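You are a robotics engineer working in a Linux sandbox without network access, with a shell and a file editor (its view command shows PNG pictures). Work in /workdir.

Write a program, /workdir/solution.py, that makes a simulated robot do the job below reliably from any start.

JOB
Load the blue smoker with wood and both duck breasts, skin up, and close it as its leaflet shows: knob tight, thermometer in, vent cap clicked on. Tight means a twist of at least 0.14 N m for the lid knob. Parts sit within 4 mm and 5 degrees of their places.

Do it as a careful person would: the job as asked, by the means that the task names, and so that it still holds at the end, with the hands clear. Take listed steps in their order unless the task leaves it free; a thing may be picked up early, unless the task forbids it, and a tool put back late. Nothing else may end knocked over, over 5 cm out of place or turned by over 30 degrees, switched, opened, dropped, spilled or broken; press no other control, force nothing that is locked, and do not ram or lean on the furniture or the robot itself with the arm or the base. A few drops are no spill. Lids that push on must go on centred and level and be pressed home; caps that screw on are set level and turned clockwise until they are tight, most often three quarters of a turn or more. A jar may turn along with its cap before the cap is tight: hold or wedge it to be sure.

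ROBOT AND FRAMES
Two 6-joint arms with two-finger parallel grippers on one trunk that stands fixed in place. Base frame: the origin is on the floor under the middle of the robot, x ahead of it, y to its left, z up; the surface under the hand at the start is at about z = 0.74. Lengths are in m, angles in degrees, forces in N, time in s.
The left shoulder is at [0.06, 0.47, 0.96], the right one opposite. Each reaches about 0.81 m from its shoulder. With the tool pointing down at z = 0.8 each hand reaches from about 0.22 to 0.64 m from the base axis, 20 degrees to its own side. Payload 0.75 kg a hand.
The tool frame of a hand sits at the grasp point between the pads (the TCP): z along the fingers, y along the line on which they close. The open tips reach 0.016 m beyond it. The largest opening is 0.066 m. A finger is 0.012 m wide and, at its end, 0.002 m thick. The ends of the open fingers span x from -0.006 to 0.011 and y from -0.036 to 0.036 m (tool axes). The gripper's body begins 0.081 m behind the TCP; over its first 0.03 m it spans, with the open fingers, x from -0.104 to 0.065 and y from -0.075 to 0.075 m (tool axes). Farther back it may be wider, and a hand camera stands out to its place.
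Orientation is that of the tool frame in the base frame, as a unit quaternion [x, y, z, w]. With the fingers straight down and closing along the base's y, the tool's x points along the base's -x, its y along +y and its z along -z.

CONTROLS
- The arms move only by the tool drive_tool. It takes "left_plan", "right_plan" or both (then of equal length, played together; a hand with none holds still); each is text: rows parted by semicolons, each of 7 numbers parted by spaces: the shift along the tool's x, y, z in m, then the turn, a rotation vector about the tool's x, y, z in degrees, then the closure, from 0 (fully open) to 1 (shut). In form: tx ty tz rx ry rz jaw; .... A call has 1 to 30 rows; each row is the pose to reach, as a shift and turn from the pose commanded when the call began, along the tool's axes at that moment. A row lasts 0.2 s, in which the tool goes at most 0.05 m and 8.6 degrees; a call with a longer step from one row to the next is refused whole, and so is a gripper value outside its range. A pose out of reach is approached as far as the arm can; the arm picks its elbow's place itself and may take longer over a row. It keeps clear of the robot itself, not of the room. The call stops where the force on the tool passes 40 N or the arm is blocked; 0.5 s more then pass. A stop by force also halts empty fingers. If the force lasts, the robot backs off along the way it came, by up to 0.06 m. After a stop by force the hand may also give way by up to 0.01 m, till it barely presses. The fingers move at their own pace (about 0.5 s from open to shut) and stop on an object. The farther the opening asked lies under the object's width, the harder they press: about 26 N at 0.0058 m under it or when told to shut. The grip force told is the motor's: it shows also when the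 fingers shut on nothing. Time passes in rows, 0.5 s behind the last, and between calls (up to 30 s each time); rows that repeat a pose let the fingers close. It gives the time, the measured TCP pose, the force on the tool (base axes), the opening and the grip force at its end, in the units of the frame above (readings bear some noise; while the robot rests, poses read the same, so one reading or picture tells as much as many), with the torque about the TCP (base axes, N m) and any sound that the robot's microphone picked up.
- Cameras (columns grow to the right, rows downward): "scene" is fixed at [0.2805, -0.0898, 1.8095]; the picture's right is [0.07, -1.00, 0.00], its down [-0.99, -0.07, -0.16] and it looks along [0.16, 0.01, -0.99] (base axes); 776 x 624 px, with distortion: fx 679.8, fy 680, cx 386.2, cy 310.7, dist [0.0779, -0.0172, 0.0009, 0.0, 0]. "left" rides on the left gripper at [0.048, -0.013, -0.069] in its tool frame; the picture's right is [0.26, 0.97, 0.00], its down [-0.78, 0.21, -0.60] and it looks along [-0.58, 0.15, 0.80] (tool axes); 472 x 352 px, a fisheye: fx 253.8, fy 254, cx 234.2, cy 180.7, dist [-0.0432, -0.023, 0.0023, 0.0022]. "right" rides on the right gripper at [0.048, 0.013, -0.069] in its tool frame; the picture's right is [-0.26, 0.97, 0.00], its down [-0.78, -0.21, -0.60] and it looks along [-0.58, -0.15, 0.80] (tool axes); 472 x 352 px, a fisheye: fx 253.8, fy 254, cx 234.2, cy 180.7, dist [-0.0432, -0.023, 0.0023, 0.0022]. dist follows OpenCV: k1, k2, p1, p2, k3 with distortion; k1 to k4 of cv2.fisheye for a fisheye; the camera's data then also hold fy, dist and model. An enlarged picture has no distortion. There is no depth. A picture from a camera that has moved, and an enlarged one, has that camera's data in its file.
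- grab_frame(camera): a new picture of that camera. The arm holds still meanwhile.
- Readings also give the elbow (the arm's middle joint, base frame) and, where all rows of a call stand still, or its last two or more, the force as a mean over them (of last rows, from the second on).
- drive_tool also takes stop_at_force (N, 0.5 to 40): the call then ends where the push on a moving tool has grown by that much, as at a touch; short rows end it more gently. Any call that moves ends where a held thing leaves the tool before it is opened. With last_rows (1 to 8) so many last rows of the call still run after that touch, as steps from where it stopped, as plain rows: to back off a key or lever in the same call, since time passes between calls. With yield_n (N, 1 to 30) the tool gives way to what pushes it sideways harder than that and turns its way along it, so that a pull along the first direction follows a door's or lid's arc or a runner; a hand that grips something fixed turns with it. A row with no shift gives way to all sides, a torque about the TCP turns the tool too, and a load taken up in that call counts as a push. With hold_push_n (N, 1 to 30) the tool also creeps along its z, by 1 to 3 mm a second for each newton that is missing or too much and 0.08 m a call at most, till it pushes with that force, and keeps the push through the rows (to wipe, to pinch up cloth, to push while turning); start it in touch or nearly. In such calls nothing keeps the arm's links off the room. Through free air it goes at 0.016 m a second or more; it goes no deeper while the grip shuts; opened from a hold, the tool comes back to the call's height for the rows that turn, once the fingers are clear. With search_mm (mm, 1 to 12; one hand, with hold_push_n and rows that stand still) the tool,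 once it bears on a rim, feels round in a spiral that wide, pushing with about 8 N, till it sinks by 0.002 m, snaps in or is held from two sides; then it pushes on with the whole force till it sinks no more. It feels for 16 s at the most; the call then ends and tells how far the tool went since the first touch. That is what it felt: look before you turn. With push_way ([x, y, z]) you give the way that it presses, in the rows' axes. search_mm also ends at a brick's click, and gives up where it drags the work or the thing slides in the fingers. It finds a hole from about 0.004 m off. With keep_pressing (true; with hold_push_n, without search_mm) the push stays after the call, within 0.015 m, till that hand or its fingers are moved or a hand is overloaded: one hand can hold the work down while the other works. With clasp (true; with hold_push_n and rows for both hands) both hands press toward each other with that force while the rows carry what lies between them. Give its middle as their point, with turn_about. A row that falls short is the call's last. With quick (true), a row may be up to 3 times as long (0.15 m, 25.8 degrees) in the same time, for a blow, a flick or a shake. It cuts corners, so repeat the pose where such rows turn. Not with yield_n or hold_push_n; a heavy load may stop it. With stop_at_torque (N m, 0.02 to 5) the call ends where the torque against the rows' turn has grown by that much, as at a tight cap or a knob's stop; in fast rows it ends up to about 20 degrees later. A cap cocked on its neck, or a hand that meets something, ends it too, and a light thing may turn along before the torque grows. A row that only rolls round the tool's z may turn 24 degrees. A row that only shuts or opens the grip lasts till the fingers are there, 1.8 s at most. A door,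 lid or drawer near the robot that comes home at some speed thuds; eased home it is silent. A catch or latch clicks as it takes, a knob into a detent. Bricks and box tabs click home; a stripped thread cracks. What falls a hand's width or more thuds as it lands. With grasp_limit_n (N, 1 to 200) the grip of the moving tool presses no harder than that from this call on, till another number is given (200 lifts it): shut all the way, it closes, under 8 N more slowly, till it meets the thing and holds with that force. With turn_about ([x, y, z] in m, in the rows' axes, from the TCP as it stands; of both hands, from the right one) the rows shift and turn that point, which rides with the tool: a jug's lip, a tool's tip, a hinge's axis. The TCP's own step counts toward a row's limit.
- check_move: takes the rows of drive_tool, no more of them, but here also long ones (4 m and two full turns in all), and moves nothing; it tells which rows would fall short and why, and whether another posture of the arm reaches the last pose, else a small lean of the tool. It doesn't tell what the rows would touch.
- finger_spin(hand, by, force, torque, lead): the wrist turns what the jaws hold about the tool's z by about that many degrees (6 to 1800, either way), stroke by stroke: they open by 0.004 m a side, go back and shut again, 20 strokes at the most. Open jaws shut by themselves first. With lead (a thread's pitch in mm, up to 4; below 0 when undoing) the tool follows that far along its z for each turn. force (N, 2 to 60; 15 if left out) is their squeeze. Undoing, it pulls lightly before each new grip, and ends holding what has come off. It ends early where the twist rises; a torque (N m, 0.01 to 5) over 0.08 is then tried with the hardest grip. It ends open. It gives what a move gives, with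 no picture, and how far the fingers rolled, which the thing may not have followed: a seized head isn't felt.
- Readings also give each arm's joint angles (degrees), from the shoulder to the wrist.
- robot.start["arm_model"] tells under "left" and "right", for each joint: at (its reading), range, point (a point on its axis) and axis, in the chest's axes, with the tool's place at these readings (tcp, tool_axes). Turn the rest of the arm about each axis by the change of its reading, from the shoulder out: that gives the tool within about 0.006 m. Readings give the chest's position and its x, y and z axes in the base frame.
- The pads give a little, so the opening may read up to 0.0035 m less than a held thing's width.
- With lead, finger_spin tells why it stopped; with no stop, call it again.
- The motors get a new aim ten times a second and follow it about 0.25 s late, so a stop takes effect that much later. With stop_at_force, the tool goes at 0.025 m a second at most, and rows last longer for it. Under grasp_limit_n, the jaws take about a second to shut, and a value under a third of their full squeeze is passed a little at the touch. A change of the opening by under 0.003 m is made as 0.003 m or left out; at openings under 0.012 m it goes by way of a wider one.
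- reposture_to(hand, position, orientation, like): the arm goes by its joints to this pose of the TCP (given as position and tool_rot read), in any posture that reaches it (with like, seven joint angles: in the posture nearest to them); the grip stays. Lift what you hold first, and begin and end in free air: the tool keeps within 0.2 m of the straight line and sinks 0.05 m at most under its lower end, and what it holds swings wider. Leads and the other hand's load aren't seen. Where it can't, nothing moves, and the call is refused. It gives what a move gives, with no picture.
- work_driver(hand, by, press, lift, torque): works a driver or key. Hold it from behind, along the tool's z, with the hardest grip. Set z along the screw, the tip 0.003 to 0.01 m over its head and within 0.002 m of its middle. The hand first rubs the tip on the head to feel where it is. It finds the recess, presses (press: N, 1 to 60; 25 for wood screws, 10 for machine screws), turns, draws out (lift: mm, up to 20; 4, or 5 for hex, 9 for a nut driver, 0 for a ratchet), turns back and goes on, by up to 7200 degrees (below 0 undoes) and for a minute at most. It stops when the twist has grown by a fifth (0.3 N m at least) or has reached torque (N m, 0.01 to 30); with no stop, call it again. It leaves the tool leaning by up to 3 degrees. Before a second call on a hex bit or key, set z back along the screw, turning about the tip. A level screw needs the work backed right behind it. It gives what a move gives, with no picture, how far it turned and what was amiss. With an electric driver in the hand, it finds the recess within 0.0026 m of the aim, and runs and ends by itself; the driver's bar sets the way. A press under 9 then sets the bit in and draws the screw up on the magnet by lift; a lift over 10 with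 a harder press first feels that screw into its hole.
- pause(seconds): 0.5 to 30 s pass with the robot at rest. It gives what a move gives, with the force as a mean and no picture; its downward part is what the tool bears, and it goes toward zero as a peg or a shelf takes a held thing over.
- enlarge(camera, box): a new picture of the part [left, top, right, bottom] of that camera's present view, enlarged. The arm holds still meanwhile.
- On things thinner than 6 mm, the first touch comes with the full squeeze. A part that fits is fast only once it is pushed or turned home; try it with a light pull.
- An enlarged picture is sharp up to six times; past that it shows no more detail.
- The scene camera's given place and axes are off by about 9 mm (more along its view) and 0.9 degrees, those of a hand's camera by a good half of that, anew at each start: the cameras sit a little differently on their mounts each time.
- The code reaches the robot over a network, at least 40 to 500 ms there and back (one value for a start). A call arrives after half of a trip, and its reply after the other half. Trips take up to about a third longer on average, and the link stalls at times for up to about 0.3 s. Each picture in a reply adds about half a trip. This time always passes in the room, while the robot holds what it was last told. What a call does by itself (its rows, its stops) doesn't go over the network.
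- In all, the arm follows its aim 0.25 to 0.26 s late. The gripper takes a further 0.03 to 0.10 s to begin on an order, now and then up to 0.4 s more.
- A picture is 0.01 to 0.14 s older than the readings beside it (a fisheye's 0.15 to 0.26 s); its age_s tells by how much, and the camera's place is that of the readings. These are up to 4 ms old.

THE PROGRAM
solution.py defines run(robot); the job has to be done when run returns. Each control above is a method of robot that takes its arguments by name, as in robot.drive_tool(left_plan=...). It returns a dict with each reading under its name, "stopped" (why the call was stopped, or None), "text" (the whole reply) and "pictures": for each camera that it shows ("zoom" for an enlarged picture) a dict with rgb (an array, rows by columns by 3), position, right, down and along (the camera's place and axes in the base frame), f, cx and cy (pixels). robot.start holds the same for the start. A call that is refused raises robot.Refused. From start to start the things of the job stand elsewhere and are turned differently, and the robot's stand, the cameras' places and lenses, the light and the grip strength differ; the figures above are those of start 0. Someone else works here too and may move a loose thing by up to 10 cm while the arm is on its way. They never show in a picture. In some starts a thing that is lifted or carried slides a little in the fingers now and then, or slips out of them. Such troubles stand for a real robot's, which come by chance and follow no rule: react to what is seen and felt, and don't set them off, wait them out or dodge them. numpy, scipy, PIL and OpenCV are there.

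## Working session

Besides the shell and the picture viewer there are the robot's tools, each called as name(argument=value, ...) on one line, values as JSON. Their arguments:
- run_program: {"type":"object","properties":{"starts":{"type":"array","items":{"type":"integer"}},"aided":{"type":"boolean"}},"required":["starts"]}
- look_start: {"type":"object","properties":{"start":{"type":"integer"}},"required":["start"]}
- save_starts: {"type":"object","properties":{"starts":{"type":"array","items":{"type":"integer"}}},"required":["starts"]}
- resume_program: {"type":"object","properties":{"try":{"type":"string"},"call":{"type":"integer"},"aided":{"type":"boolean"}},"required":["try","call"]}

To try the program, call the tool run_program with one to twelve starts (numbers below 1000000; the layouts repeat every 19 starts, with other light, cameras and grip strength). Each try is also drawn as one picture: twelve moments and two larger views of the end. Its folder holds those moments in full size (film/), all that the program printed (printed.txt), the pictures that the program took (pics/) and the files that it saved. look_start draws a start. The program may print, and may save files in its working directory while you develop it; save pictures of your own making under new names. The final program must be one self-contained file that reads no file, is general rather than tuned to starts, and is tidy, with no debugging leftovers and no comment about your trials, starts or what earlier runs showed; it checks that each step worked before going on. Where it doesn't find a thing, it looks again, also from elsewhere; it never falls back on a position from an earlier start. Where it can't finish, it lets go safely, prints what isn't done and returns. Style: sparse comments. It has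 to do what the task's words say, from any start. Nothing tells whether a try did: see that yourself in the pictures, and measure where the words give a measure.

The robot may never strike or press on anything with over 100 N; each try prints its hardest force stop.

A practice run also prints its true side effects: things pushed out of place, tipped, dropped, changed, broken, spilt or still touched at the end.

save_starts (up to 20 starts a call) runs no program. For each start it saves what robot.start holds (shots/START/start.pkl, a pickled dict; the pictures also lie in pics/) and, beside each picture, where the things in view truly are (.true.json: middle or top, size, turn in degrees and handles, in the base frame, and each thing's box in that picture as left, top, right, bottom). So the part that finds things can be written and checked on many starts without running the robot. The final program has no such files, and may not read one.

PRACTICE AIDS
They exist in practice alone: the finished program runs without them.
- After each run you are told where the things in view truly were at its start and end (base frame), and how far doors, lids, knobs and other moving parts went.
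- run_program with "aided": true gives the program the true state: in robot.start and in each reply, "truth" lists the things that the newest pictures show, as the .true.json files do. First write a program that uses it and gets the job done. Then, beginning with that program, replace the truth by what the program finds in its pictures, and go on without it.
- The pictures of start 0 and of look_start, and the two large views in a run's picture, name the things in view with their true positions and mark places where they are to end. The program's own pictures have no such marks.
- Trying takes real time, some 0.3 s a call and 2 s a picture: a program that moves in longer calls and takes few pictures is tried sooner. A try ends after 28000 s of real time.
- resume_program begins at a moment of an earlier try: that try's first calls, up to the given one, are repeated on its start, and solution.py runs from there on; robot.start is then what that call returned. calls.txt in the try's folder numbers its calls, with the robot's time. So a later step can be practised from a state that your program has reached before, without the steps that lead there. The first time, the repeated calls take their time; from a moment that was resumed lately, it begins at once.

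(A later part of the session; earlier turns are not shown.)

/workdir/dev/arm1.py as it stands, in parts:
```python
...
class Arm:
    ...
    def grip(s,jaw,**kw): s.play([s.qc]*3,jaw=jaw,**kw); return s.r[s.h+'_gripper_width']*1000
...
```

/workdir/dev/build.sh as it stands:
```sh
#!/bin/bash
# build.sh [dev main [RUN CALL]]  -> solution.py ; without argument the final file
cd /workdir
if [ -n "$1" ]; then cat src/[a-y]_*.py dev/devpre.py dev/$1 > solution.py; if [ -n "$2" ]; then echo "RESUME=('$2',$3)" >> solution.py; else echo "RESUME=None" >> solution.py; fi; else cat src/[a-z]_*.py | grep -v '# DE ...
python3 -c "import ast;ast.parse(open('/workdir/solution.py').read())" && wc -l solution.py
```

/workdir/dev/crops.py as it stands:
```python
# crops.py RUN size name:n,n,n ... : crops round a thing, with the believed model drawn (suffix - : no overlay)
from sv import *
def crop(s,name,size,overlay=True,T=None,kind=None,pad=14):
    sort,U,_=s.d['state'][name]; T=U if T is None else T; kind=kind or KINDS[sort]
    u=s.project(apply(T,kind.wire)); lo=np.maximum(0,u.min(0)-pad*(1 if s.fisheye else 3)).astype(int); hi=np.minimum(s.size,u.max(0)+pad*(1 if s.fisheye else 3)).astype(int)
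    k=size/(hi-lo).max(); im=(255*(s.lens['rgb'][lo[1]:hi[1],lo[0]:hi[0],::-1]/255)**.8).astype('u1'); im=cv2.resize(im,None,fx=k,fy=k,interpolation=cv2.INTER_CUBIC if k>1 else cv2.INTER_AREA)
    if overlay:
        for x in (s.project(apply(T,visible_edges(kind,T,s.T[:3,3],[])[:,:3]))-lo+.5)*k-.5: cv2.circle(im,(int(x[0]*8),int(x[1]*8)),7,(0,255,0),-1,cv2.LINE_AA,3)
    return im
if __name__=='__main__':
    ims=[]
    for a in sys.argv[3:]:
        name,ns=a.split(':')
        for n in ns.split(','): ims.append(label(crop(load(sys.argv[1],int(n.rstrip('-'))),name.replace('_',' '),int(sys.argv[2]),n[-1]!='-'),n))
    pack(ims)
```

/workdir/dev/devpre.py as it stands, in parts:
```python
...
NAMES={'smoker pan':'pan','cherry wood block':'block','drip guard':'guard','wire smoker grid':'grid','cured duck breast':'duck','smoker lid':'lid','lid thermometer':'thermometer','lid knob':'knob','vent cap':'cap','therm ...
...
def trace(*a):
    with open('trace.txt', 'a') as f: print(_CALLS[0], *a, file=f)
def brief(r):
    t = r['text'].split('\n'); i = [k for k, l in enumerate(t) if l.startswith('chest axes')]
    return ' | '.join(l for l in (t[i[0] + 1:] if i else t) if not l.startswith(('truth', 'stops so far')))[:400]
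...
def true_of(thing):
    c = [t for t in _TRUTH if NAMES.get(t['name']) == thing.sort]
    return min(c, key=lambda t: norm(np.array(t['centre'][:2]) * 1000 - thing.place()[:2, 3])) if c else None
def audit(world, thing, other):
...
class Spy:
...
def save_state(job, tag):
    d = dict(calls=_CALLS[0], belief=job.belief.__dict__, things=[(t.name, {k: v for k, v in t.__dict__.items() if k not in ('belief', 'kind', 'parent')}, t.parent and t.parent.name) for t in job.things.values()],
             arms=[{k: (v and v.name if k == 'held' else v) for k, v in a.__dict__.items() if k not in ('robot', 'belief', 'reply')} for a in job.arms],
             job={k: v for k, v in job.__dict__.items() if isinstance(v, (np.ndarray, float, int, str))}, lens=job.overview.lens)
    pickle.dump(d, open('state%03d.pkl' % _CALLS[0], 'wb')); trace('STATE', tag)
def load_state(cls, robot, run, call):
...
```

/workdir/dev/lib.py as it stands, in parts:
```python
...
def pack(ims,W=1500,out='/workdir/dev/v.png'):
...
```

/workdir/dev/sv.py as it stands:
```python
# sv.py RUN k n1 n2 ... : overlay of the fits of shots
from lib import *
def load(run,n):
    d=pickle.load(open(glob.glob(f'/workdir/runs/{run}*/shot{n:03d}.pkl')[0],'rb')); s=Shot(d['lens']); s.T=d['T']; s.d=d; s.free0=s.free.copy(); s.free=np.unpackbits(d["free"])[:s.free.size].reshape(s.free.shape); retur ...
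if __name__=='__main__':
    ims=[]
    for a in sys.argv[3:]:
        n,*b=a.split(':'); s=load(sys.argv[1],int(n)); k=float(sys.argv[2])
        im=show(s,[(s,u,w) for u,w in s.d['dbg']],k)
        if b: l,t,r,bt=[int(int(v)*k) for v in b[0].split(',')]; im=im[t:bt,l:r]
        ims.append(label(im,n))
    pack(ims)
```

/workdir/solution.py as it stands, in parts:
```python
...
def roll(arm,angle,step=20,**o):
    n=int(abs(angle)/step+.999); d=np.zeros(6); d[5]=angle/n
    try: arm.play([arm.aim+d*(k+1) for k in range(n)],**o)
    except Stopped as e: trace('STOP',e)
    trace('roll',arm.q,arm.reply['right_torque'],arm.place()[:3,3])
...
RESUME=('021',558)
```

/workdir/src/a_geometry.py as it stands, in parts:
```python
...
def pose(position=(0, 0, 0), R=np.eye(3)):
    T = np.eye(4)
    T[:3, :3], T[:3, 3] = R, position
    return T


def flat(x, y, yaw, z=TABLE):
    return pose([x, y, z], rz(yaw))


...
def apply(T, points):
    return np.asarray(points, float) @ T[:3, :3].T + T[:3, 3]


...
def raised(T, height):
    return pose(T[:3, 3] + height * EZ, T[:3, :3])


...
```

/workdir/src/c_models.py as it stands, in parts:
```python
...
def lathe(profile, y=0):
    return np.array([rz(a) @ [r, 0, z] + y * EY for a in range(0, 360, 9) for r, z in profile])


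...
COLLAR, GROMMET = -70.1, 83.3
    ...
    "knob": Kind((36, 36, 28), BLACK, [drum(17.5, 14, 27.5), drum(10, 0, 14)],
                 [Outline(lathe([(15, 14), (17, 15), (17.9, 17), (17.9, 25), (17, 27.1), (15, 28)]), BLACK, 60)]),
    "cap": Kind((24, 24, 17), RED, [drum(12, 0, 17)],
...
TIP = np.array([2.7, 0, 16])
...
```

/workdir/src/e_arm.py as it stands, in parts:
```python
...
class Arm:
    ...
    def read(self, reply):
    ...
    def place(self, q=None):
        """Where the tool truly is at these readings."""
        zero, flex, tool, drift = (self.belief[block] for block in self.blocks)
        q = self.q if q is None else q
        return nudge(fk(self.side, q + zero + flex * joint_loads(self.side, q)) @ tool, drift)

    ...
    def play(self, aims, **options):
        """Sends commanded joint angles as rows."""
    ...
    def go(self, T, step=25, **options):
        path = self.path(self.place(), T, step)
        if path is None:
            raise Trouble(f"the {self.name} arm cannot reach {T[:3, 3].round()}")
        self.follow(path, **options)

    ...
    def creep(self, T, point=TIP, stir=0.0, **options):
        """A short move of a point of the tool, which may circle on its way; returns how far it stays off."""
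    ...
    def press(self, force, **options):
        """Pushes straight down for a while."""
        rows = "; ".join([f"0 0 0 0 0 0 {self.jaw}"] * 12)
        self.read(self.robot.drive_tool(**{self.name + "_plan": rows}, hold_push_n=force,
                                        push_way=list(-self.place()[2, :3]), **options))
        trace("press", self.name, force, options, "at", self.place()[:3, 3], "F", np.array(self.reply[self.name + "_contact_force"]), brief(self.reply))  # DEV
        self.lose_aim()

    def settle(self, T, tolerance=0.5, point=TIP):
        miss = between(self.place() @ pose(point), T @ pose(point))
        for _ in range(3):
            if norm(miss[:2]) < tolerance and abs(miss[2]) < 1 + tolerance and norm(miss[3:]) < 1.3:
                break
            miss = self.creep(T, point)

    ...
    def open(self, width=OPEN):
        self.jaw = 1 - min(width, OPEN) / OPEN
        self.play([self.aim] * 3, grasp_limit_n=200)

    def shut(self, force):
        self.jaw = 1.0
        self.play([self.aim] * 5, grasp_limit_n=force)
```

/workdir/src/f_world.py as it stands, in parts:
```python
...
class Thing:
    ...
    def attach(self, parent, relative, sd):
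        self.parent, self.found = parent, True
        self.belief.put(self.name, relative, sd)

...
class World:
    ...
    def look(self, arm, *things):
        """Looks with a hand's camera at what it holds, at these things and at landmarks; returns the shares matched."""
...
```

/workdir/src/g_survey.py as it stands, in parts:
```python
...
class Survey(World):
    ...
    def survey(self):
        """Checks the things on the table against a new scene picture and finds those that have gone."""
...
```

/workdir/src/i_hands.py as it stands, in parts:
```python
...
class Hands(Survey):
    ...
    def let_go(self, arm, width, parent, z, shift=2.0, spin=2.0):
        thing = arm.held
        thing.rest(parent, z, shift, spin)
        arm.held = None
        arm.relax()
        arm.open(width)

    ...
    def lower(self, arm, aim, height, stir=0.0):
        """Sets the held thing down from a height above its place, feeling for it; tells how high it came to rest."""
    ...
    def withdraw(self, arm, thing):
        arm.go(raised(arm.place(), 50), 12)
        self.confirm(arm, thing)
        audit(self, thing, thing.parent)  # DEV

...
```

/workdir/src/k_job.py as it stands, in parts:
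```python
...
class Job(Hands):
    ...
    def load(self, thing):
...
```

```bash
cd /workdir/dev; python3 crops.py 021 350 knob:74,75,76,77,79,79- ; python3 - <<'E'
import cv2
a=cv2.imread('v.png'); cv2.imwrite('v1.png',a)
E
grep -E "look|zoom|GRASP" ../runs/018_start8/trace.txt | cut -c1-110 | head -70
```

```text
4 zoom #1
5 zoom #2
6 zoom #3
7 zoom #4
8 zoom #5
9 zoom #6
10 zoom #7
11 zoom #8
12 zoom #9
13 zoom #10
14 zoom #11
15 zoom #12
16 zoom #13
17 zoom #14
19 look right #15 at [393.1 -71.1 900.5] q [50.1 36.6 66.   0.2 77.4 50.2]
21 look right #16 at [394.  -71.6 785.3] q [50.9 45.5 73.7 -1.9 59.1 51.4]
24 look right #17 at [394.8 -78.2 900.3] q [ 49.5  29.2  80.2   0.5  59.2 -10.8]
26 look right #18 at [394.9 -78.3 784.1] q [ 49.7  39.5  86.5   1.   42.5 -11.7]
29 look right #19 at [401.4 -75.6 900. ] q [ 50.2  37.1  65.9  -1.9  75.4 -69.9]
31 look right #20 at [402.2 -76.1 785.5] q [ 50.2  46.   72.7  -2.2  59.8 -69.2]
36 look right #21 at [ 339.3 -229.8  900.7] q [ 39.9   4.5 117.7   2.8  47.2 -22.9]
38 look right #22 at [ 341.3 -229.   785.3] q [ 39.8  20.  123.5   5.8  25.7 -26.4]
41 look right #23 at [ 346.5 -227.7  900.1] q [ 41.3  10.2 109.3  -1.8  58.8 -78.3]
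43 look right #24 at [ 347.2 -226.9  786.3] q [ 41.5  24.  114.9  -2.4  39.4 -78.1]
46 look right #25 at [ 355.2 -223.   899.9] q [  34.2   24.7   90.8   11.3   84.4 -148.9]
48 look right #26 at [ 357.2 -223.5  781.8] q [  34.1   37.    95.6   12.2   67.3 -153.3]
53 look right #27 at [ 319.1 -124.4  901.2] q [54.  19.9 94.5 -1.8 64.2 54.1]
55 look right #28 at [ 321.8 -124.3  785.3] q [53.7 32.1 99.9 -1.7 46.7 54.6]
58 look right #29 at [ 321.6 -131.6  899.3] q [ 52.7  14.1 104.3  -0.1  50.6  -7.9]
60 look right #30 at [ 322.6 -131.6  784.9] q [ 52.7  27.2 110.1   0.2  31.3  -8.4]
63 look right #31 at [ 328.5 -130.1  900.3] q [ 52.9  20.   94.5  -2.2  63.8 -66.3]
65 look right #32 at [ 328.4 -128.8  785.7] q [ 53.   31.8 100.3  -2.2  45.9 -66.7]
70 look right #33 at [ 331.2 -285.7  901.5] q [ 35.1   2.2 119.9  -1.8  55.9  35.4]
72 look right #34 at [ 331.7 -286.7  796.7] q [ 34.9  16.4 125.9  -1.8  36.   35.9]
75 look right #35 at [ 332.4 -293.   898.3] q [ 31.2  -2.3 126.9   4.6  45.5 -32.4]
77 look right #36 at [ 334.  -293.5  797. ] q [ 31.   12.8 132.9   8.8  24.2 -37.7]
80 look right #37 at [ 338.5 -291.5  900.7] q [ 34.    2.7 119.4  -2.3  56.  -85.7]
82 look right #38 at [ 339.2 -289.8  797.2] q [ 34.2  16.7 125.2  -2.3  36.1 -85.4]
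85 look right #39 at [ 347.5 -286.2  899.7] q [  27.6   17.9  101.7    8.9   81.1 -155.8]
87 look right #40 at [ 349.2 -286.2  792.4] q [  27.4   30.2  106.3   10.    64.1 -159.2]
90 look right #41 at [ 338.7 -281.   898.7] q [ 35.    3.7 118.7  -1.6  55.8 154.9]
92 look right #42 at [ 340.4 -281.6  797.4] q [ 34.7  17.2 124.5  -1.4  36.  154.3]
95 look right #43 at [ 331.5 -279.6  898.7] q [ 41.5   4.2 118.7 -12.9  57.9 107.5]
97 look right #44 at [ 332.9 -278.1  795.5] q [ 41.7  18.1 124.2 -17.   38.3 113.8]
102 look right #45 at [ 438.4 -198.   900.8] q [36.7 25.9 85.1 -2.1 67.3 37.1]
104 look right #46 at [ 438.9 -198.6  825.5] q [36.6 32.4 89.6 -2.2 56.5 36.8]
107 look right #47 at [ 440.6 -205.   900.2] q [ 34.1  20.4  94.5   3.   54.7 -28.1]
109 look right #48 at [ 440.  -204.5  824.9] q [ 34.2  27.3  99.6   4.   42.5 -29.7]
112 look right #49 at [ 446.9 -203.1  900.7] q [ 35.9  26.4  84.1  -2.3  67.7 -83.9]
114 look right #50 at [ 447.6 -202.9  825.8] q [ 35.9  32.6  89.1  -2.5  56.3 -83.9]
117 look right #51 at [ 455.7 -198.9  899.9] q [  30.7   44.3   56.1   10.1   99.4 -149. ]
119 look right #52 at [ 456.8 -198.5  822.7] q [  30.6   49.4   61.7   10.2   88.8 -151.3]
122 look right #53 at [ 447.  -193.1  900. ] q [ 36.5  27.2  83.1  -1.7  67.8 156.6]
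124 look right #54 at [ 447.6 -193.7  826. ] q [ 36.4  33.1  88.2  -1.9  56.4 157.1]
127 look right #55 at [ 439.8 -190.8  900.2] q [ 41.1  27.7  82.5 -11.9  70.3 104.6]
129 look right #56 at [ 440.1 -189.9  825. ] q [ 41.2  33.9  87.6 -12.9  58.6 107.1]
134 look right #57 at [ 444.6 -157.6  900.6] q [39.9 31.6 75.4 -1.7 71.5 40. ]
136 look right #58 at [ 446.5 -159.3  826.6] q [39.7 37.3 80.2 -2.2 61.  40.7]
139 look right #59 at [ 446.8 -164.6  900.8] q [ 37.9  25.4  86.1   2.1  58.  -23.5]
141 look right #60 at [ 447.4 -165.7  826.7] q [ 37.8  31.8  90.9   2.4  47.  -24.6]
144 look right #61 at [ 453.1 -162.8  900.3] q [ 39.2  32.   74.6  -2.4  71.7 -80.6]
146 look right #62 at [ 453.8 -161.8  826.8] q [ 39.3  37.8  79.4  -2.2  61.1 -80.2]
149 look right #63 at [ 462.6 -157.7  899.4] q [  33.9   53.    39.8   11.8  106.2 -144.2]
151 look right #64 at [ 462.7 -158.6  822.3] q [  33.7   56.2   48.5   11.4   94.3 -147.5]
154 look right #65 at [ 453.6 -152.8  900.4] q [ 39.7  32.7  73.4  -1.6  71.6 159.4]
156 look right #66 at [ 453.3 -154.1  827.3] q [ 39.7  38.1  78.8  -2.1  61.1 160.4]
159 look right #67 at [ 446.9 -151.1  900.8] q [ 44.   33.9  71.9 -11.7  75.  106.8]
161 look right #68 at [ 446.5 -150.2  826.1] q [ 44.2  39.6  76.7 -12.2  64.8 108.8]
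166 look left #69 at [410.8 175.2 900.6] q [-40.   24.6  86.5  -0.2  69.1 -40.1]
168 look left #70 at [411.5 175.  801.8] q [-39.3  34.2  91.8  -0.6  55.1 -43.1]
```

View /workdir/dev/v.png

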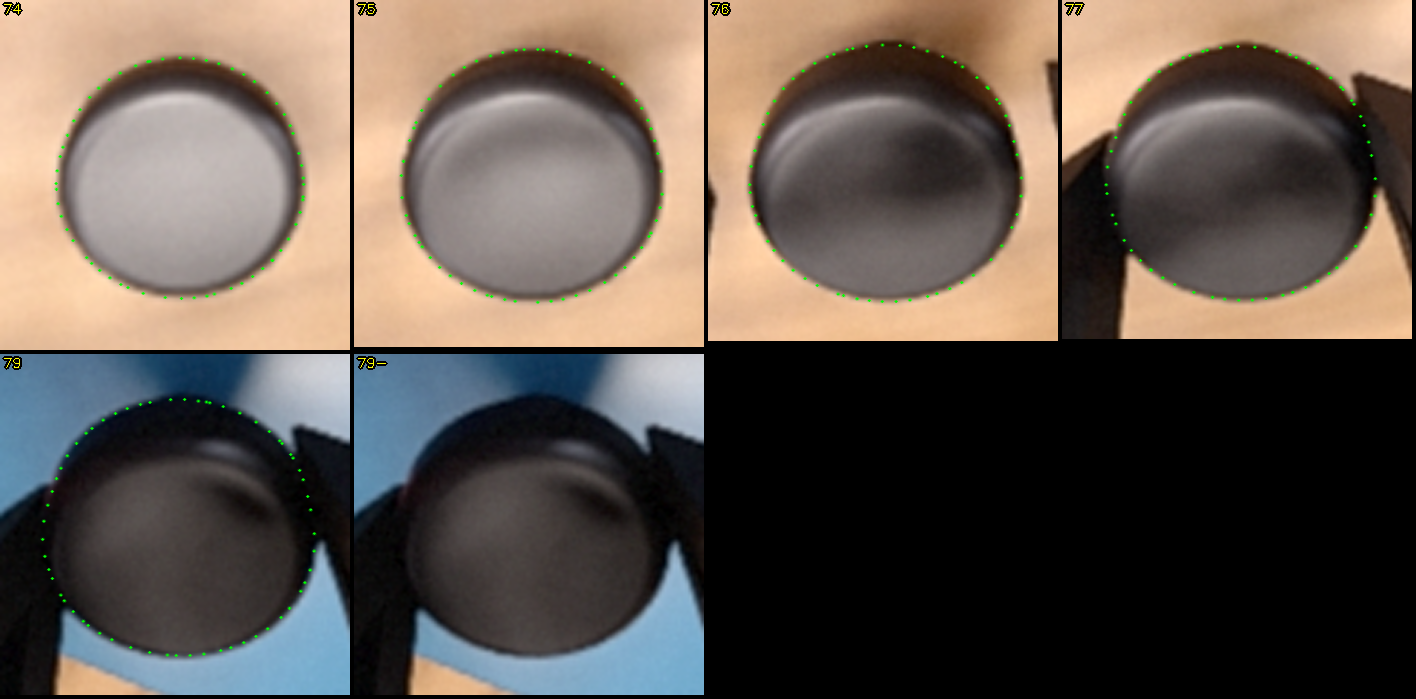

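```bash
cd /workdir
python3 - <<'E'
import re
p='src/c_models.py'; s=open(p).read()
s=s.replace("lathe([(15, 14), (17, 15), (17.9, 17), (17.9, 25), (17, 27.1), (15, 28)])","lathe([(15, 14.1), (16.9, 15.1), (17.7, 17), (17.7, 25), (16.8, 27), (15, 27.8)])")
open(p,'w').write(s)
p='src/e_arm.py'; s=open(p).read()
s=s.replace('''    def settle(self''','''    def roll(self, angle, step, **options):
        """Turns the last joint alone; tells whether it went all the way."""
        count = int(abs(angle) / step) + 1
        try:
            self.play([self.aim + np.eye(6)[5] * angle * (k + 1) / count for k in range(count)], **options)
        except Stopped:
            return False
        return True

    def settle(self''')
open(p,'w').write(s)
E
cat > dev/main_k.py <<'E'

def tell(j,*names):
    j.robot.grab_frame(camera='scene'); a=list(_TRUTH); j.robot.grab_frame(camera='right'); _TRUTH[:]=a+list(_TRUTH)
    for n in names: audit(j,j.things[n],j.things['lid'])
def run(robot):
    robot=Spy(robot); j=_JOB[0]=load_state(Job,robot,*RESUME)
    knob,lid,cap,th=(j.things[n] for n in ('knob','lid','cap','thermometer'))
    arm,hold,aim=j.load(knob)
    h=j.lower(arm,aim,16); trace('REST',h); tell(j,'knob')
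    if h>8: arm.press(6,search_mm=4); trace('rel',(inv(lid.place())@knob.place())[:3,3]); tell(j,'knob')
    if true_of(knob)['centre'][2]>.856: return
    j.let_go(arm,48,lid,40,.3,90)
    for k in range(8):
        arm.roll(-150-arm.q[5],20); arm.shut(200); q=arm.q[5]
        free=arm.roll(290,10,stop_at_torque=.15); trace('STROKE',arm.q[5]-q,arm.reply[arm.name+'_torque'],brief(arm.reply))
        if not free:
            q=arm.q[5]; arm.roll(30,2,stop_at_torque=.15); trace('AGAIN',arm.q[5]-q,arm.reply[arm.name+'_torque'],brief(arm.reply))
        arm.open(48)
        if not free: break
    knob.done=True; j.withdraw(arm,knob); j.survey(); save_state(j,'before cap')
    arm,hold,aim=j.load(cap); save_state(j,'cap lined up')
    h=j.lower(arm,aim,16); trace('REST',h); tell(j,'cap')
    if h>8: arm.press(6,search_mm=4); trace('rel',(inv(lid.place())@cap.place())[:3,3]); tell(j,'cap')
    for f in (5,10,15,20,28):
        arm.press(f); trace('rel',(inv(lid.place())@cap.place())[:3,3]); tell(j,'cap')
        if 'click' in arm.reply['text']: break
E
dev/build.sh main_k.py 021 530
```

```text
1661 solution.py
```

resume_program(try="021_start3", call=530, aided=true)

```text
start 3: the program crashed; ended at 903 s after 66 calls; force stops 0; side effects: sm vent is still touched; picture: runs/025_start3/film.png
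truly, at the start (base frame, m): smoker pan middle [0.587, 0.066, 0.771], turned -88.0 degrees; cherry wood block middle [0.383, -0.21, 0.748], turned -95.0 degrees; cherry wood block middle [0.33, -0.076, 0.748], turned -69.0 degrees; cherry wood block middle [0.439, -0.209, 0.748], turned 155.0 degrees; drip guard middle [0.583, -0.099, 0.758], turned -91.0 degrees; wire smoker grid middle [0.599, -0.25, 0.755], turned -88.0 degrees; cured duck breast middle [0.394, 0.267, 0.761], turned -85.0 degrees; cured duck breast middle [0.412, 0.125, 0.761], turned -81.0 degrees; smoker lid middle [0.591, 0.262, 0.766], turned -96.0 degrees; lid thermometer middle [0.441, -0.072, 0.772], turned -107.0 degrees; lid knob middle [0.294, -0.327, 0.754], turned 175.0 degrees; vent cap middle [0.429, -0.11, 0.788], turned 73.0 degrees; thermometer stand middle [0.436, -0.089, 0.76], turned -107.0 degrees; smoked duck chunk middle [0.449, -0.374, 0.762], turned 99.0 degrees; smoked duck chunk middle [0.523, -0.374, 0.762], turned 90.0 degrees; narrow meat board middle [0.403, 0.196, 0.744], turned -83.0 degrees
truly, at the end (base frame, m): smoker pan middle [0.325, -0.032, 0.771], turned -90.0 degrees; drip guard middle [0.33, -0.034, 0.762], turned -90.0 degrees; cured duck breast middle [0.381, -0.036, 0.803], turned -89.0 degrees; cured duck breast middle [0.294, -0.036, 0.803], turned -89.0 degrees; smoker lid middle [0.325, -0.032, 0.821], turned -90.0 degrees; lid thermometer middle [0.303, -0.167, 0.772], turned -91.0 degrees; lid knob middle [0.325, -0.032, 0.849], turned 134.0 degrees; vent cap middle [0.302, -0.207, 0.789], turned 89.0 degrees; thermometer stand middle [0.303, -0.185, 0.76], turned -91.0 degrees; smoked duck chunk middle [0.449, -0.374, 0.762], turned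 99.0 degrees; smoked duck chunk middle [0.523, -0.374, 0.762], turned 90.0 degrees; smoked duck chunk middle [0.486, -0.426, 0.762], turned -81.0 degrees; narrow walnut board middle [0.56, -0.4, 0.745], turned -90.0 degrees; smoked duck chunk middle [0.56, -0.426, 0.762], turned 84.0 degrees; smoked duck chunk middle [0.597, -0.374, 0.762], turned -102.0 degrees; smoked duck chunk middle [0.634, -0.426, 0.762], turned 87.0 degrees
Traceback (most recent call last):
  File "solution.py", line 1655, in run
    arm,hold,aim=j.load(cap); save_state(j,'cap lined up')
                 ~~~~~~^^^^^
  File "solution.py", line 1558, in load
    self.grasp(arm, thing, hold, 5 if thing.sort == "duck" else 200)
    ~~~~~~~~~~^^^^^^^^^^^^^^^^^^^^^^^^^^^^^^^^^^^^^^^^^^^^^^^^^^^^^^
  File "solution.py", line 1313, in grasp
    raise Trouble(f"the fingers closed to {arm.width:.0f} mm on the {thing.sort}")
<run_path>.Trouble: the fingers closed to 16 mm on the cap
```

```bash
cd /workdir; cut -c1-300 runs/025_start3/trace.txt | grep -vE '  miss|play|  fit .* ok|look'
```

```text
530 GRASP knob right (0, 0, 0, 8) [ 298.1 -327.7  739.9]
531 jump right [ 298.1 -327.7  915. ] q [ 29.   -7.6 127.7   3.5  62.3  33.5] miss [ 0.1 -0.1 -0.1  0.1  0.  -0. ] 
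541   AUDIT knob vs world err [ 4.5 -0.3 -0. ] yaw 2.9 tilt est 0.0 true 0 
541   grasp miss [-0.3 -0.1  0.1 -0.1  0.   0.4]
548   AUDIT knob vs lid err [ 0.4  0.  -0.3] yaw 2.8 tilt est 0.2 true 1 true rel [ 1. -1. 62.] yaw -138.0
550   AUDIT knob vs lid err [ 0.1 -0.5 -0.4] yaw 2.7 tilt est 0.1 true 1 true rel [ 0.  0. 57.] yaw -138.0
551   lowered to 11.4 miss [-0.4  0.   0.2 -0.2 -0.2 -0.2]
552   lowered to 6.8 miss [-0.6 -1.4 -3.3 -0.5 -0.   0.3]
552 REST 10.062179595067391
554   AUDIT knob vs lid err [-0.3  0.2 -0.9] yaw 2.7 tilt est 0.6 true 0 true rel [-1.  1. 51.] yaw -138.0
555 press right 6 {'search_mm': 4} at [326.8 -29.9 868.5] F [-0.2 -0.8  1.9] stopped in row 9 (right hand): it sank and bears again, or is held from two sides; the commanded pose is now the measured one
555 rel [-0.8  0.6 43.1]
557   AUDIT knob vs lid err [ 0.6  0.7 -0.9] yaw 2.8 tilt est 0.5 true 0 true rel [ 0.  0. 44.] yaw -138.0
562 STROKE 289.5684061932741 [0.44, -0.55, 0.02] 
566 STROKE 289.1585896792823 [-0.16, -0.15, 0.1] 
570 STROKE 289.1815742797204 [0.05, -0.05, 0.04] 
574 STROKE 289.17900871493214 [0.34, -0.39, 0.04] 
578 STROKE 279.0601517901135 [-0.14, -0.14, -0.27] stopped in row 30 (right hand): the torque grew by the amount asked; the commanded pose is now the measured one
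579 AGAIN 1.9019008534017985 [-0.22, 0.07, -0.01] stopped in row 4 (right hand): the torque grew by the amount asked; the commanded pose is now the measured one
582   AUDIT knob vs lid err [ 0.2 -0.7 -0. ] yaw 1.4 tilt est 0.1 true 0 true rel [ 0.  0. 40.] yaw -136.0
583 jump right [  50. -200. 1030.] q [ 90.5 -16.  113.    3.3  85.7   3.2] miss [-0.1  0.2  0.2  0.1 -0.   0.3] 
584 SURVEY #9
584   fit pan BAD 0.56 45 [ 0.3 -0.2 -0.5  0.   0.   0. ] sd [0.4 0.5 1.5 0.2 0.2 0.1]
584   fit stand BAD 0.76 85 [ 0.  -0.1 -0.2 -0.  -0.  -0. ] sd [0.5 1.6 3.8 0.3 0.3 0.3]
584   fit board BAD 0.98 140 [ 0.  0.  0. -0.  0.  0.] sd [0.4 0.3 1.2 0.1 0.1 0.1]
584 STATE before cap
584 GRASP cap right (0, 0, 0, 8) [ 306.4 -206.   780.1]
585 jump right [ 306.4 -208.6  915. ] q [ 45.1   6.4 110.8   3.2  65.1 138.4] miss [ 0.  -0.2 -0.  -0.1 -0.3 -0.1] 
595   AUDIT cap vs world err [3.2 0.5 0.6] yaw 0.4 tilt est 0.3 true 0 
595   grasp miss [-0.2  0.5 -0.8 -0.  -0.   0. ]
```

```bash
cd /workdir/dev; python3 - <<'E'
from sv import *
for run in ('021','025'):
    for f in sorted(glob.glob(f'/workdir/runs/{run}*/shot*.pkl'))[-25:]:
        d=pickle.load(open(f,'rb'))
        print(run,f[-7:-4],[(NAMES[t['name']],t['centre'][:2],t['yaw']) for t in d['truth'] if NAMES.get(t['name']) in('duck','guard','pan','grid')])
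E
python3 sv.py 025 2 10:120,100,360,300 11:120,100,360,300 12:120,100,360,300 13:120,100,360,300; tail -12 ../runs/025_start3/trace.txt | cut -c1-200
```

```text
021 055 [('pan', [0.324, -0.033], -91.0), ('guard', [0.323, -0.031], -91.0), ('grid', [0.325, -0.033], -91.0), ('duck', [0.373, -0.034], -91.0), ('duck', [0.276, -0.032], -91.0)]
021 056 [('pan', [0.324, -0.033], -91.0), ('guard', [0.323, -0.031], -91.0), ('grid', [0.325, -0.033], -91.0), ('duck', [0.373, -0.034], -91.0), ('duck', [0.276, -0.032], -91.0)]
021 057 [('pan', [0.324, -0.033], -91.0), ('guard', [0.323, -0.031], -91.0), ('grid', [0.325, -0.033], -91.0), ('duck', [0.373, -0.034], -91.0), ('duck', [0.276, -0.032], -91.0)]
021 058 [('pan', [0.324, -0.033], -91.0), ('guard', [0.323, -0.031], -91.0), ('grid', [0.325, -0.033], -91.0), ('duck', [0.373, -0.034], -91.0), ('duck', [0.276, -0.032], -91.0)]
021 059 [('pan', [0.324, -0.033], -91.0), ('guard', [0.323, -0.031], -91.0), ('grid', [0.325, -0.033], -91.0), ('duck', [0.373, -0.034], -91.0), ('duck', [0.276, -0.032], -91.0)]
021 060 [('pan', [0.324, -0.033], -91.0), ('guard', [0.323, -0.031], -91.0), ('grid', [0.325, -0.033], -91.0), ('duck', [0.373, -0.034], -91.0), ('duck', [0.276, -0.032], -91.0)]
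021 061 [('pan', [0.324, -0.033], -91.0), ('guard', [0.323, -0.031], -91.0), ('grid', [0.325, -0.033], -91.0), ('duck', [0.373, -0.034], -91.0), ('duck', [0.276, -0.032], -91.0)]
021 062 [('pan', [0.324, -0.033], -91.0), ('guard', [0.323, -0.031], -91.0), ('grid', [0.325, -0.033], -91.0), ('duck', [0.373, -0.034], -91.0), ('duck', [0.276, -0.032], -91.0)]
021 063 [('pan', [0.324, -0.033], -91.0), ('guard', [0.323, -0.031], -91.0), ('grid', [0.325, -0.033], -91.0), ('duck', [0.373, -0.034], -91.0), ('duck', [0.276, -0.032], -91.0)]
021 064 [('pan', [0.324, -0.033], -91.0), ('guard', [0.323, -0.031], -91.0), ('grid', [0.325, -0.033], -91.0), ('duck', [0.373, -0.034], -91.0), ('duck', [0.276, -0.032], -91.0)]
021 065 [('pan', [0.324, -0.033], -91.0), ('guard', [0.323, -0.031], -91.0), ('grid', [0.325, -0.033], -91.0), ('duck', [0.373, -0.034], -91.0), ('duck', [0.276, -0.032], -91.0)]
021 066 [('pan', [0.324, -0.033], -91.0), ('guard', [0.323, -0.031], -91.0), ('grid', [0.325, -0.033], -91.0), ('duck', [0.373, -0.034], -91.0), ('duck', [0.276, -0.032], -91.0)]
021 067 [('pan', [0.324, -0.033], -91.0), ('guard', [0.323, -0.031], -91.0), ('grid', [0.325, -0.033], -91.0), ('duck', [0.373, -0.034], -91.0), ('duck', [0.276, -0.032], -91.0)]
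021 068 [('pan', [0.324, -0.033], -91.0), ('guard', [0.323, -0.031], -91.0), ('grid', [0.325, -0.033], -91.0), ('duck', [0.373, -0.034], -91.0), ('duck', [0.276, -0.032], -91.0)]
021 069 [('pan', [0.324, -0.033], -91.0), ('guard', [0.323, -0.031], -91.0), ('grid', [0.325, -0.033], -91.0), ('duck', [0.373, -0.034], -91.0), ('duck', [0.276, -0.032], -91.0)]
021 070 [('pan', [0.324, -0.033], -91.0), ('guard', [0.323, -0.031], -91.0), ('grid', [0.325, -0.033], -91.0), ('duck', [0.373, -0.034], -91.0), ('duck', [0.276, -0.032], -91.0)]
021 071 [('pan', [0.324, -0.033], -91.0), ('guard', [0.323, -0.031], -91.0), ('grid', [0.325, -0.033], -91.0), ('duck', [0.276, -0.032], -91.0)]
021 072 [('pan', [0.324, -0.033], -91.0), ('guard', [0.323, -0.031], -91.0), ('grid', [0.325, -0.033], -91.0), ('duck', [0.276, -0.032], -91.0)]
021 073 [('pan', [0.324, -0.033], -91.0), ('grid', [0.325, -0.033], -91.0)]
021 074 [('pan', [0.324, -0.033], -91.0), ('grid', [0.325, -0.033], -91.0)]
021 075 [('pan', [0.324, -0.033], -91.0), ('grid', [0.325, -0.033], -91.0)]
021 076 [('pan', [0.324, -0.033], -91.0), ('grid', [0.325, -0.033], -91.0)]
021 077 [('pan', [0.324, -0.033], -91.0), ('grid', [0.325, -0.033], -91.0)]
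021 078 [('pan', [0.324, -0.033], -91.0), ('grid', [0.325, -0.033], -91.0)]
021 079 [('pan', [0.324, -0.033], -91.0), ('grid', [0.325, -0.033], -91.0)]
025 001 [('pan', [0.325, -0.032], -90.0), ('guard', [0.33, -0.034], -90.0), ('grid', [0.326, -0.033], -90.0), ('duck', [0.38, -0.037], -89.0), ('duck', [0.294, -0.036], -89.0)]
025 002 [('pan', [0.325, -0.032], -90.0), ('guard', [0.33, -0.034], -90.0), ('grid', [0.326, -0.033], -90.0), ('duck', [0.38, -0.037], -89.0), ('duck', [0.294, -0.036], -89.0)]
025 003 [('pan', [0.325, -0.032], -90.0), ('guard', [0.33, -0.034], -90.0), ('grid', [0.326, -0.033], -90.0), ('duck', [0.38, -0.037], -89.0), ('duck', [0.294, -0.036], -89.0)]
025 004 [('pan', [0.325, -0.032], -90.0), ('guard', [0.33, -0.034], -90.0), ('grid', [0.326, -0.033], -90.0), ('duck', [0.38, -0.037], -89.0), ('duck', [0.294, -0.036], -89.0)]
025 005 [('pan', [0.325, -0.032], -90.0), ('guard', [0.33, -0.034], -90.0), ('grid', [0.326, -0.033], -90.0), ('duck', [0.38, -0.037], -89.0), ('duck', [0.294, -0.036], -89.0)]
025 006 [('pan', [0.325, -0.032], -90.0), ('guard', [0.33, -0.034], -90.0), ('grid', [0.326, -0.033], -90.0), ('duck', [0.38, -0.037], -89.0), ('duck', [0.294, -0.036], -89.0)]
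025 007 [('pan', [0.325, -0.032], -90.0), ('guard', [0.33, -0.034], -90.0), ('grid', [0.326, -0.033], -90.0), ('duck', [0.38, -0.037], -89.0), ('duck', [0.294, -0.036], -89.0)]
025 008 [('pan', [0.325, -0.032], -90.0), ('guard', [0.33, -0.034], -90.0), ('duck', [0.381, -0.036], -89.0), ('duck', [0.294, -0.036], -89.0)]
025 009 [('pan', [0.325, -0.032], -90.0), ('guard', [0.33, -0.034], -90.0), ('duck', [0.381, -0.036], -89.0), ('duck', [0.294, -0.036], -89.0)]
025 010 [('pan', [0.325, -0.032], -90.0), ('guard', [0.33, -0.034], -90.0), ('duck', [0.381, -0.036], -89.0), ('duck', [0.294, -0.036], -89.0)]
025 011 [('pan', [0.325, -0.032], -90.0), ('guard', [0.33, -0.034], -90.0), ('duck', [0.381, -0.036], -89.0), ('duck', [0.294, -0.036], -89.0)]
025 012 [('pan', [0.325, -0.032], -90.0), ('guard', [0.33, -0.034], -90.0), ('duck', [0.381, -0.036], -89.0), ('duck', [0.294, -0.036], -89.0)]
025 013 [('pan', [0.325, -0.032], -90.0), ('guard', [0.33, -0.034], -90.0), ('duck', [0.381, -0.036], -89.0), ('duck', [0.294, -0.036], -89.0)]
593 play right 5 dev [-0.1  0.1  0.1  0.1  0.3  0.1] F [ 0.3 -0.6  5.7] w 40.0 {} 
593   miss [-1.3 -0.9 -0.1 -0.1  0.1  0.2] q [ 0.  -0.1  0.2  0.   0.  -0.2] way [0 0 0 1 1 1]
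594 play right 3 dev [ 0.2  0.1  0.1 -0.2  0.1  0.1] F [-0.4  1.1  5.1] w 40.0 {} 
594   miss [-0.1  0.4 -0.6  0.  -0.1  0. ] q [ 0.1  0.1  0.  -0.1 -0.2  0.1] way [1 0 0 0 1 0]
595 look right #13 at [ 306.1 -208.6  800.6] q [ 45.1  19.9 117.9   3.   44.5 138.7]
595   fit right ok 0.99 104 [ 0. -0.  0. -0.  0. -0.] sd [0.1 0.1 0.2 0.1 0.1 0.1]
595   fit stand ok 0.8 58 [0.1 0.1 0.4 0.  0.  0. ] sd [0.6 0.6 0.8 0.4 0.4 0.3]
595   fit thermometer ok 0.76 78 [-0.  -0.1 -0.1  0.1 -0.1  0. ] sd [0.5 0.5 1.2 0.7 0.7 2. ]
595   fit cap ok 0.99 50 [-0.1 -0.2 -0.2  0.  -0.1  0. ] sd [0.5 0.8 1.3 1.  1.  2.1]
595   AUDIT cap vs world err [3.2 0.5 0.6] yaw 0.4 tilt est 0.3 true 0 
595   grasp miss [-0.2  0.5 -0.8 -0.  -0.   0. ]
596 play right 5 dev [ 0.1  0.2  0.1 -0.2  0.1  0.2] F [-0.5 -0.4  4.4] w 16.2 {'grasp_limit_n': 200} 
```

```bash
cd /workdir/dev; python3 - <<'E'
import cv2,numpy as np
a=cv2.imread('../runs/025_start3/film.png')[600:,640:]; a=cv2.resize(a[60:340,160:480],None,fx=2.2,fy=2.2,interpolation=cv2.INTER_CUBIC)
b=cv2.imread('v.png'); print(a.shape,b.shape)
from lib import pack
pack([b[:410],a])
E
```

```text
(616, 704, 3) (808, 1452, 3)
```

View /workdir/dev/v.png

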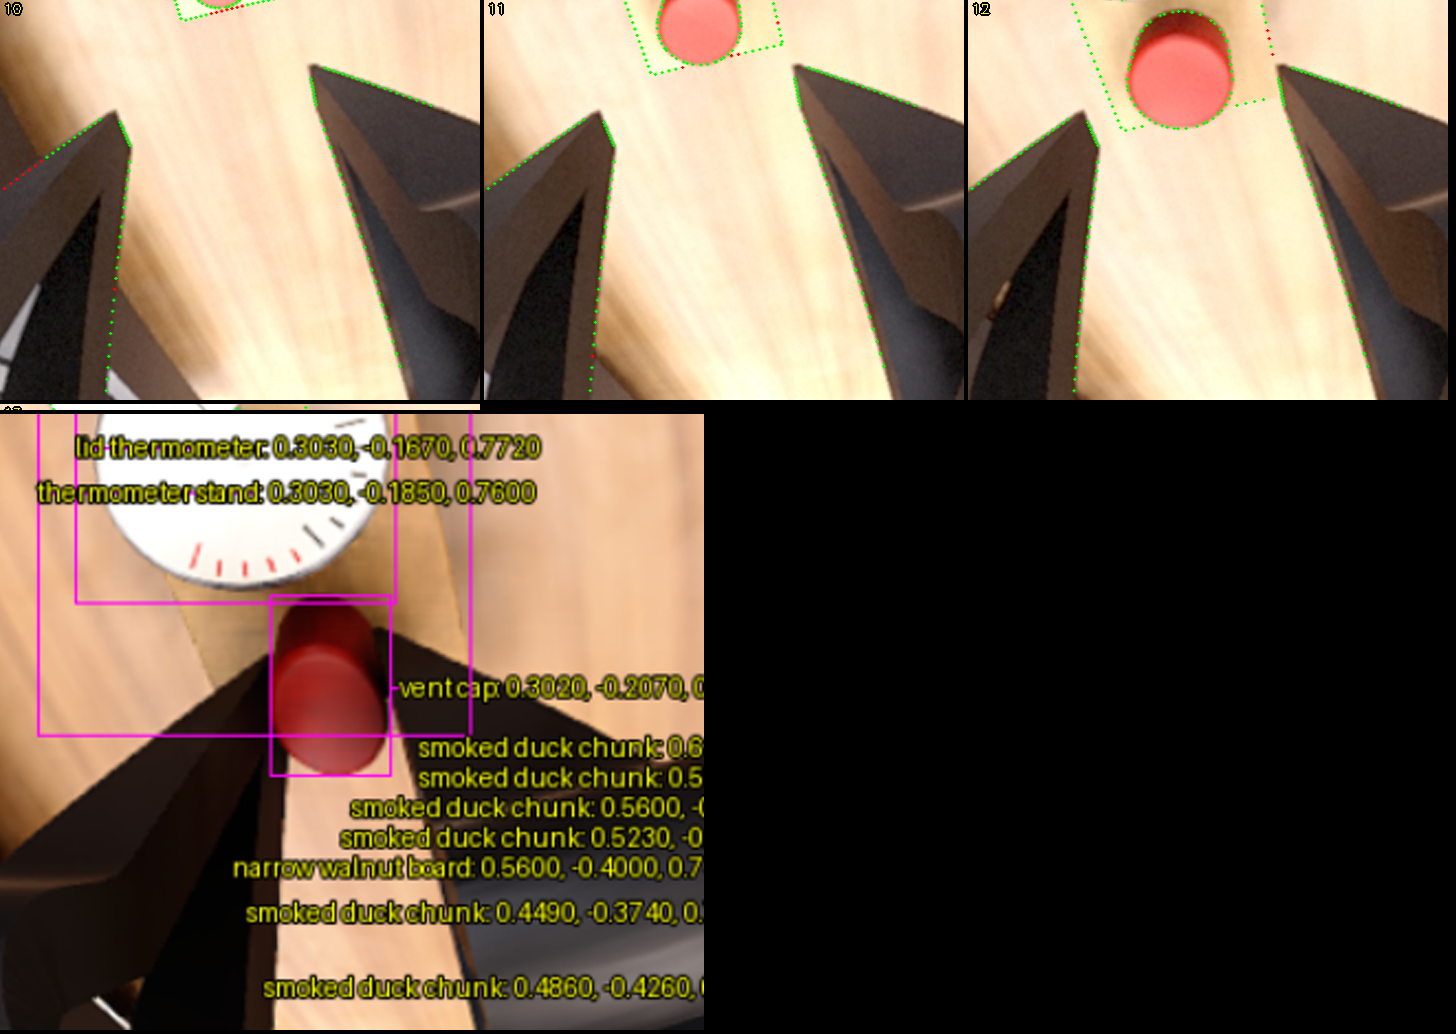

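```bash
cd /workdir
sed -i 's/self.grasp(arm, thing, hold, 5 if thing.sort == "duck" else 200)/self.grasp(arm, thing, hold, {"duck": 5, "cap": 3}.get(thing.sort, 200))/' src/k_job.py
cat > dev/main_k.py <<'E'

def tell(j,*names):
    j.robot.grab_frame(camera='scene'); a=list(_TRUTH); j.robot.grab_frame(camera='right'); _TRUTH[:]=a+list(_TRUTH)
    for n in names: audit(j,j.things[n],j.things['lid'])
def run(robot):
    robot=Spy(robot); j=_JOB[0]=load_state(Job,robot,*RESUME)
    knob,lid,cap,th=(j.things[n] for n in ('knob','lid','cap','thermometer'))
    arm,hold,aim=j.load(cap); save_state(j,'cap lined up')
    h=j.lower(arm,aim,16); trace('REST',h); tell(j,'cap')
    if h>8: arm.press(4,search_mm=4); trace('rel',(inv(lid.place())@cap.place())[:3,3]); tell(j,'cap')
    j.look(arm,lid)
    z=(inv(lid.place())@cap.place())[2,3]
    j.let_go(arm,hold.release,lid,z,.5,9); tell(j,'cap')
    arm.go(raised(arm.place(),35),10); j.look(arm,lid,cap); arm.shut(200)
    R=arm.place()[:3,:3]; top=lambda h: pose(apply(lid.place(),[0,COLLAR,z+17+h])-R@TIP,R)
    arm.go(top(6),8); arm.settle(top(6)); j.look(arm,lid,cap); arm.creep(top(0),learn=False); tell(j,'cap')
    for f in (5,10,15,20,28):
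        arm.press(f); trace('tip',apply(inv(lid.place())@arm.place(),TIP)); tell(j,'cap')
        if 'click' in arm.reply['text']: break
    arm.go(raised(arm.place(),40),10); arm.open(50); j.look(arm,lid,cap); tell(j,'cap'); cap.done=True
    cap.attach(lid,flat(0,COLLAR,0,40),[.3,.3,1,.3,.3,9])
    j.survey(); save_state(j,'before thermometer')
E
dev/build.sh main_k.py 025 584
```

```text
1657 solution.py
```

resume_program(try="025_start3", call=584, aided=true)

```text
start 3: the program ran to its end; ended at 993 s after 74 calls; force stops 0; side effects: none; picture: runs/026_start3/film.png
truly, at the start (base frame, m): smoker pan middle [0.587, 0.066, 0.771], turned -88.0 degrees; cherry wood block middle [0.383, -0.21, 0.748], turned -95.0 degrees; cherry wood block middle [0.33, -0.076, 0.748], turned -69.0 degrees; cherry wood block middle [0.439, -0.209, 0.748], turned 155.0 degrees; drip guard middle [0.583, -0.099, 0.758], turned -91.0 degrees; wire smoker grid middle [0.599, -0.25, 0.755], turned -88.0 degrees; cured duck breast middle [0.394, 0.267, 0.761], turned -85.0 degrees; cured duck breast middle [0.412, 0.125, 0.761], turned -81.0 degrees; smoker lid middle [0.591, 0.262, 0.766], turned -96.0 degrees; lid thermometer middle [0.441, -0.072, 0.772], turned -107.0 degrees; lid knob middle [0.294, -0.327, 0.754], turned 175.0 degrees; vent cap middle [0.429, -0.11, 0.788], turned 73.0 degrees; thermometer stand middle [0.436, -0.089, 0.76], turned -107.0 degrees; smoked duck chunk middle [0.449, -0.374, 0.762], turned 99.0 degrees; smoked duck chunk middle [0.523, -0.374, 0.762], turned 90.0 degrees; narrow meat board middle [0.403, 0.196, 0.744], turned -83.0 degrees
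truly, at the end (base frame, m): smoker pan middle [0.322, -0.04, 0.771], turned -89.0 degrees; smoker lid middle [0.323, -0.04, 0.821], turned -89.0 degrees; lid thermometer middle [0.303, -0.167, 0.772], turned -91.0 degrees; lid knob middle [0.323, -0.04, 0.849], turned 137.0 degrees; vent cap middle [0.253, -0.04, 0.844], turned 138.0 degrees; thermometer stand middle [0.303, -0.185, 0.76], turned -91.0 degrees
```

```bash
cd /workdir; cut -c1-300 runs/026_start3/trace.txt | grep -vE '  miss|  fit .* ok|look' | grep -vE 'play.*\{\}'
```

```text
584 GRASP cap right (0, 0, 0, 8) [ 306.4 -206.   780.1]
585 jump right [ 306.4 -208.6  915. ] q [ 45.1   6.4 110.8   3.2  65.1 138.4] miss [ 0.1 -0.2  0.  -0.1 -0.2 -0.2] 
586 play right 3 dev [ 0.2  0.1  0.7  0.1 -0.  -0.3] F [-6.4 -6.5  0.9] w 40.3 {'grasp_limit_n': 200} 
597   AUDIT cap vs world err [3.2 0.5 0.6] yaw 0.3 tilt est 0.3 true 0 
597   grasp miss [ 0.6 -0.1 -1.2 -0.3 -0.1  0.1]
598 play right 5 dev [-0.   1.9  0.  -0.1  0.2  0.2] F [4.4 2.3 0.3] w 22.3 {'grasp_limit_n': 3} 
604   fit lid BAD 0.01 1 [-0.  0.  0. -0. -0. -0.] sd [0.7 0.7 0.8 0.3 0.3 0.2]
604   AUDIT cap vs lid err [ 1.1 -1.3 -0.7] yaw -0.2 tilt est 0.2 true 1 true rel [-10.2 -68.8  65.5] yaw -136.0
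606   AUDIT cap vs lid err [ 1.  -1.  -1.3] yaw 0.1 tilt est 0.4 true 1 true rel [ -1.3 -72.   68.5] yaw -135.0
611   AUDIT cap vs lid err [ 0.8 -1.6 -1.4] yaw -0.2 tilt est 0.2 true 1 true rel [ -0.3 -72.   58.5] yaw -135.0
614   AUDIT cap vs lid err [ 1.1 -1.3 -1. ] yaw -0.1 tilt est 0.4 true 1 true rel [ -0.2 -71.   57.5] yaw -135.0
614 STATE cap lined up
615   lowered to 11.4 miss [-0.7 -0.4 -1.2 -0.3  0.3  0. ]
616   lowered to 6.8 miss [-0.8  0.  -1.   0.   0.2  0. ]
617   lowered to 2.1 miss [-0.   0.2  0.8  0.4 -0.2  0. ]
618   lowered to -2.5 miss [-0.5 -0.2 -2.3  0.4 -0.1 -0.1]
618 REST -0.18233636134675635
620   AUDIT cap vs lid err [ 0.6 -1.  -1.5] yaw 0.1 tilt est 0.4 true 1 true rel [ -0.2 -70.   41.5] yaw -135.0
621   fit thermometer BAD 0.52 21 [-0.1  0.3  0.6  0.   0.   0. ] sd [1.  1.6 1.7 0.7 0.7 2. ]
623 play right 3 dev [-0.   1.4  0.2  0.   0.   0. ] F [3.6 4.9 0.1] w 30.6 {'grasp_limit_n': 200} 
625   AUDIT cap vs lid err [ 0.5 -1.1 -1.2] yaw 0.1 tilt est 0.2 true 0 true rel [ -0.2 -70.   41.5] yaw -135.0
628 play right 5 dev [-0.1  2.3  0.6  0.1 -0.  -0.1] F [ 1.2  2.6 -6.4] w 0.0 {'grasp_limit_n': 200} 
632   fit right BAD 0.09 6 [ 0. -0.  0. -0. -0. -0.] sd [0.1 0.1 0.2 0.1 0.1 0.1]
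635   AUDIT cap vs lid err [ 0.4 -2.4 -1.2] yaw -0.2 tilt est 0.2 true 0 true rel [ -1.2 -70.   41.5] yaw -135.0
636 press right 5 {} at [256.3 -43.3 871.2] F [-2.4 -5.3 10.3] 
636 tip [ -0.6 -68.5  59.3]
638   AUDIT cap vs lid err [-0.6 -2.4 -1.2] yaw -0.2 tilt est 0.2 true 1 true rel [ -1.2 -69.   41.5] yaw -135.0
639 press right 10 {} at [256.5 -43.1 870.9] F [-0.1  0.1 13.9] 
639 tip [ -0.9 -68.3  59. ]
641   AUDIT cap vs lid err [-0.6 -2.4 -0.2] yaw -1.2 tilt est 0.2 true 2 true rel [ -1.2 -69.   40.5] yaw -134.0
642 press right 15 {} at [256.5 -42.6 870. ] F [-0.2 -1.8 19.2] heard: snap
642 tip [ -1.4 -68.2  58.1]
644   AUDIT cap vs lid err [ 0.4 -2.4 -0.2] yaw -1.2 tilt est 0.2 true 0 true rel [ -1.2 -70.   40.5] yaw -134.0
645 press right 20 {} at [256.7 -42.5 870. ] F [ 0.3 -2.7 24.5] 
645 tip [ -1.6 -68.   58.1]
647   AUDIT cap vs lid err [ 0.4 -2.4 -0.2] yaw -1.2 tilt est 0.2 true 0 true rel [ -1.2 -70.   40.5] yaw -134.0
648 press right 28 {} at [256.9 -42.1 870. ] F [-3.2 -8.6 32.1] 
648 tip [ -2.  -67.7  58.1]
650   AUDIT cap vs lid err [-0.6 -2.4 -0.2] yaw -1.2 tilt est 0.2 true 0 true rel [ -1.2 -69.   40.5] yaw -134.0
652 play right 3 dev [ 0.1  5.4  1.7 -0.  -1.9  0.1] F [ 4.3  7.3 -2.8] w 50.0 {'grasp_limit_n': 200} 
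655   AUDIT cap vs lid err [ 0.4 -2.2 -0.2] yaw -1.7 tilt est 0.2 true 0 true rel [ -1.2 -70.   40.5] yaw -133.0
657 jump right [  50. -200. 1030.] q [ 90.3 -16.  112.7   3.2  85.9   3.5] miss [-0.2  0.5 -0.1 -0.   0.1  0. ] 
658 SURVEY #14
658   fit stand BAD 0.75 86 [-0.   0.3  0.7 -0.   0.  -0. ] sd [0.5 1.6 3.8 0.3 0.3 0.3]
658   fit board BAD 0.98 140 [ 0.  0.  0. -0.  0.  0.] sd [0.4 0.3 1.2 0.1 0.1 0.1]
658 STATE before thermometer
```

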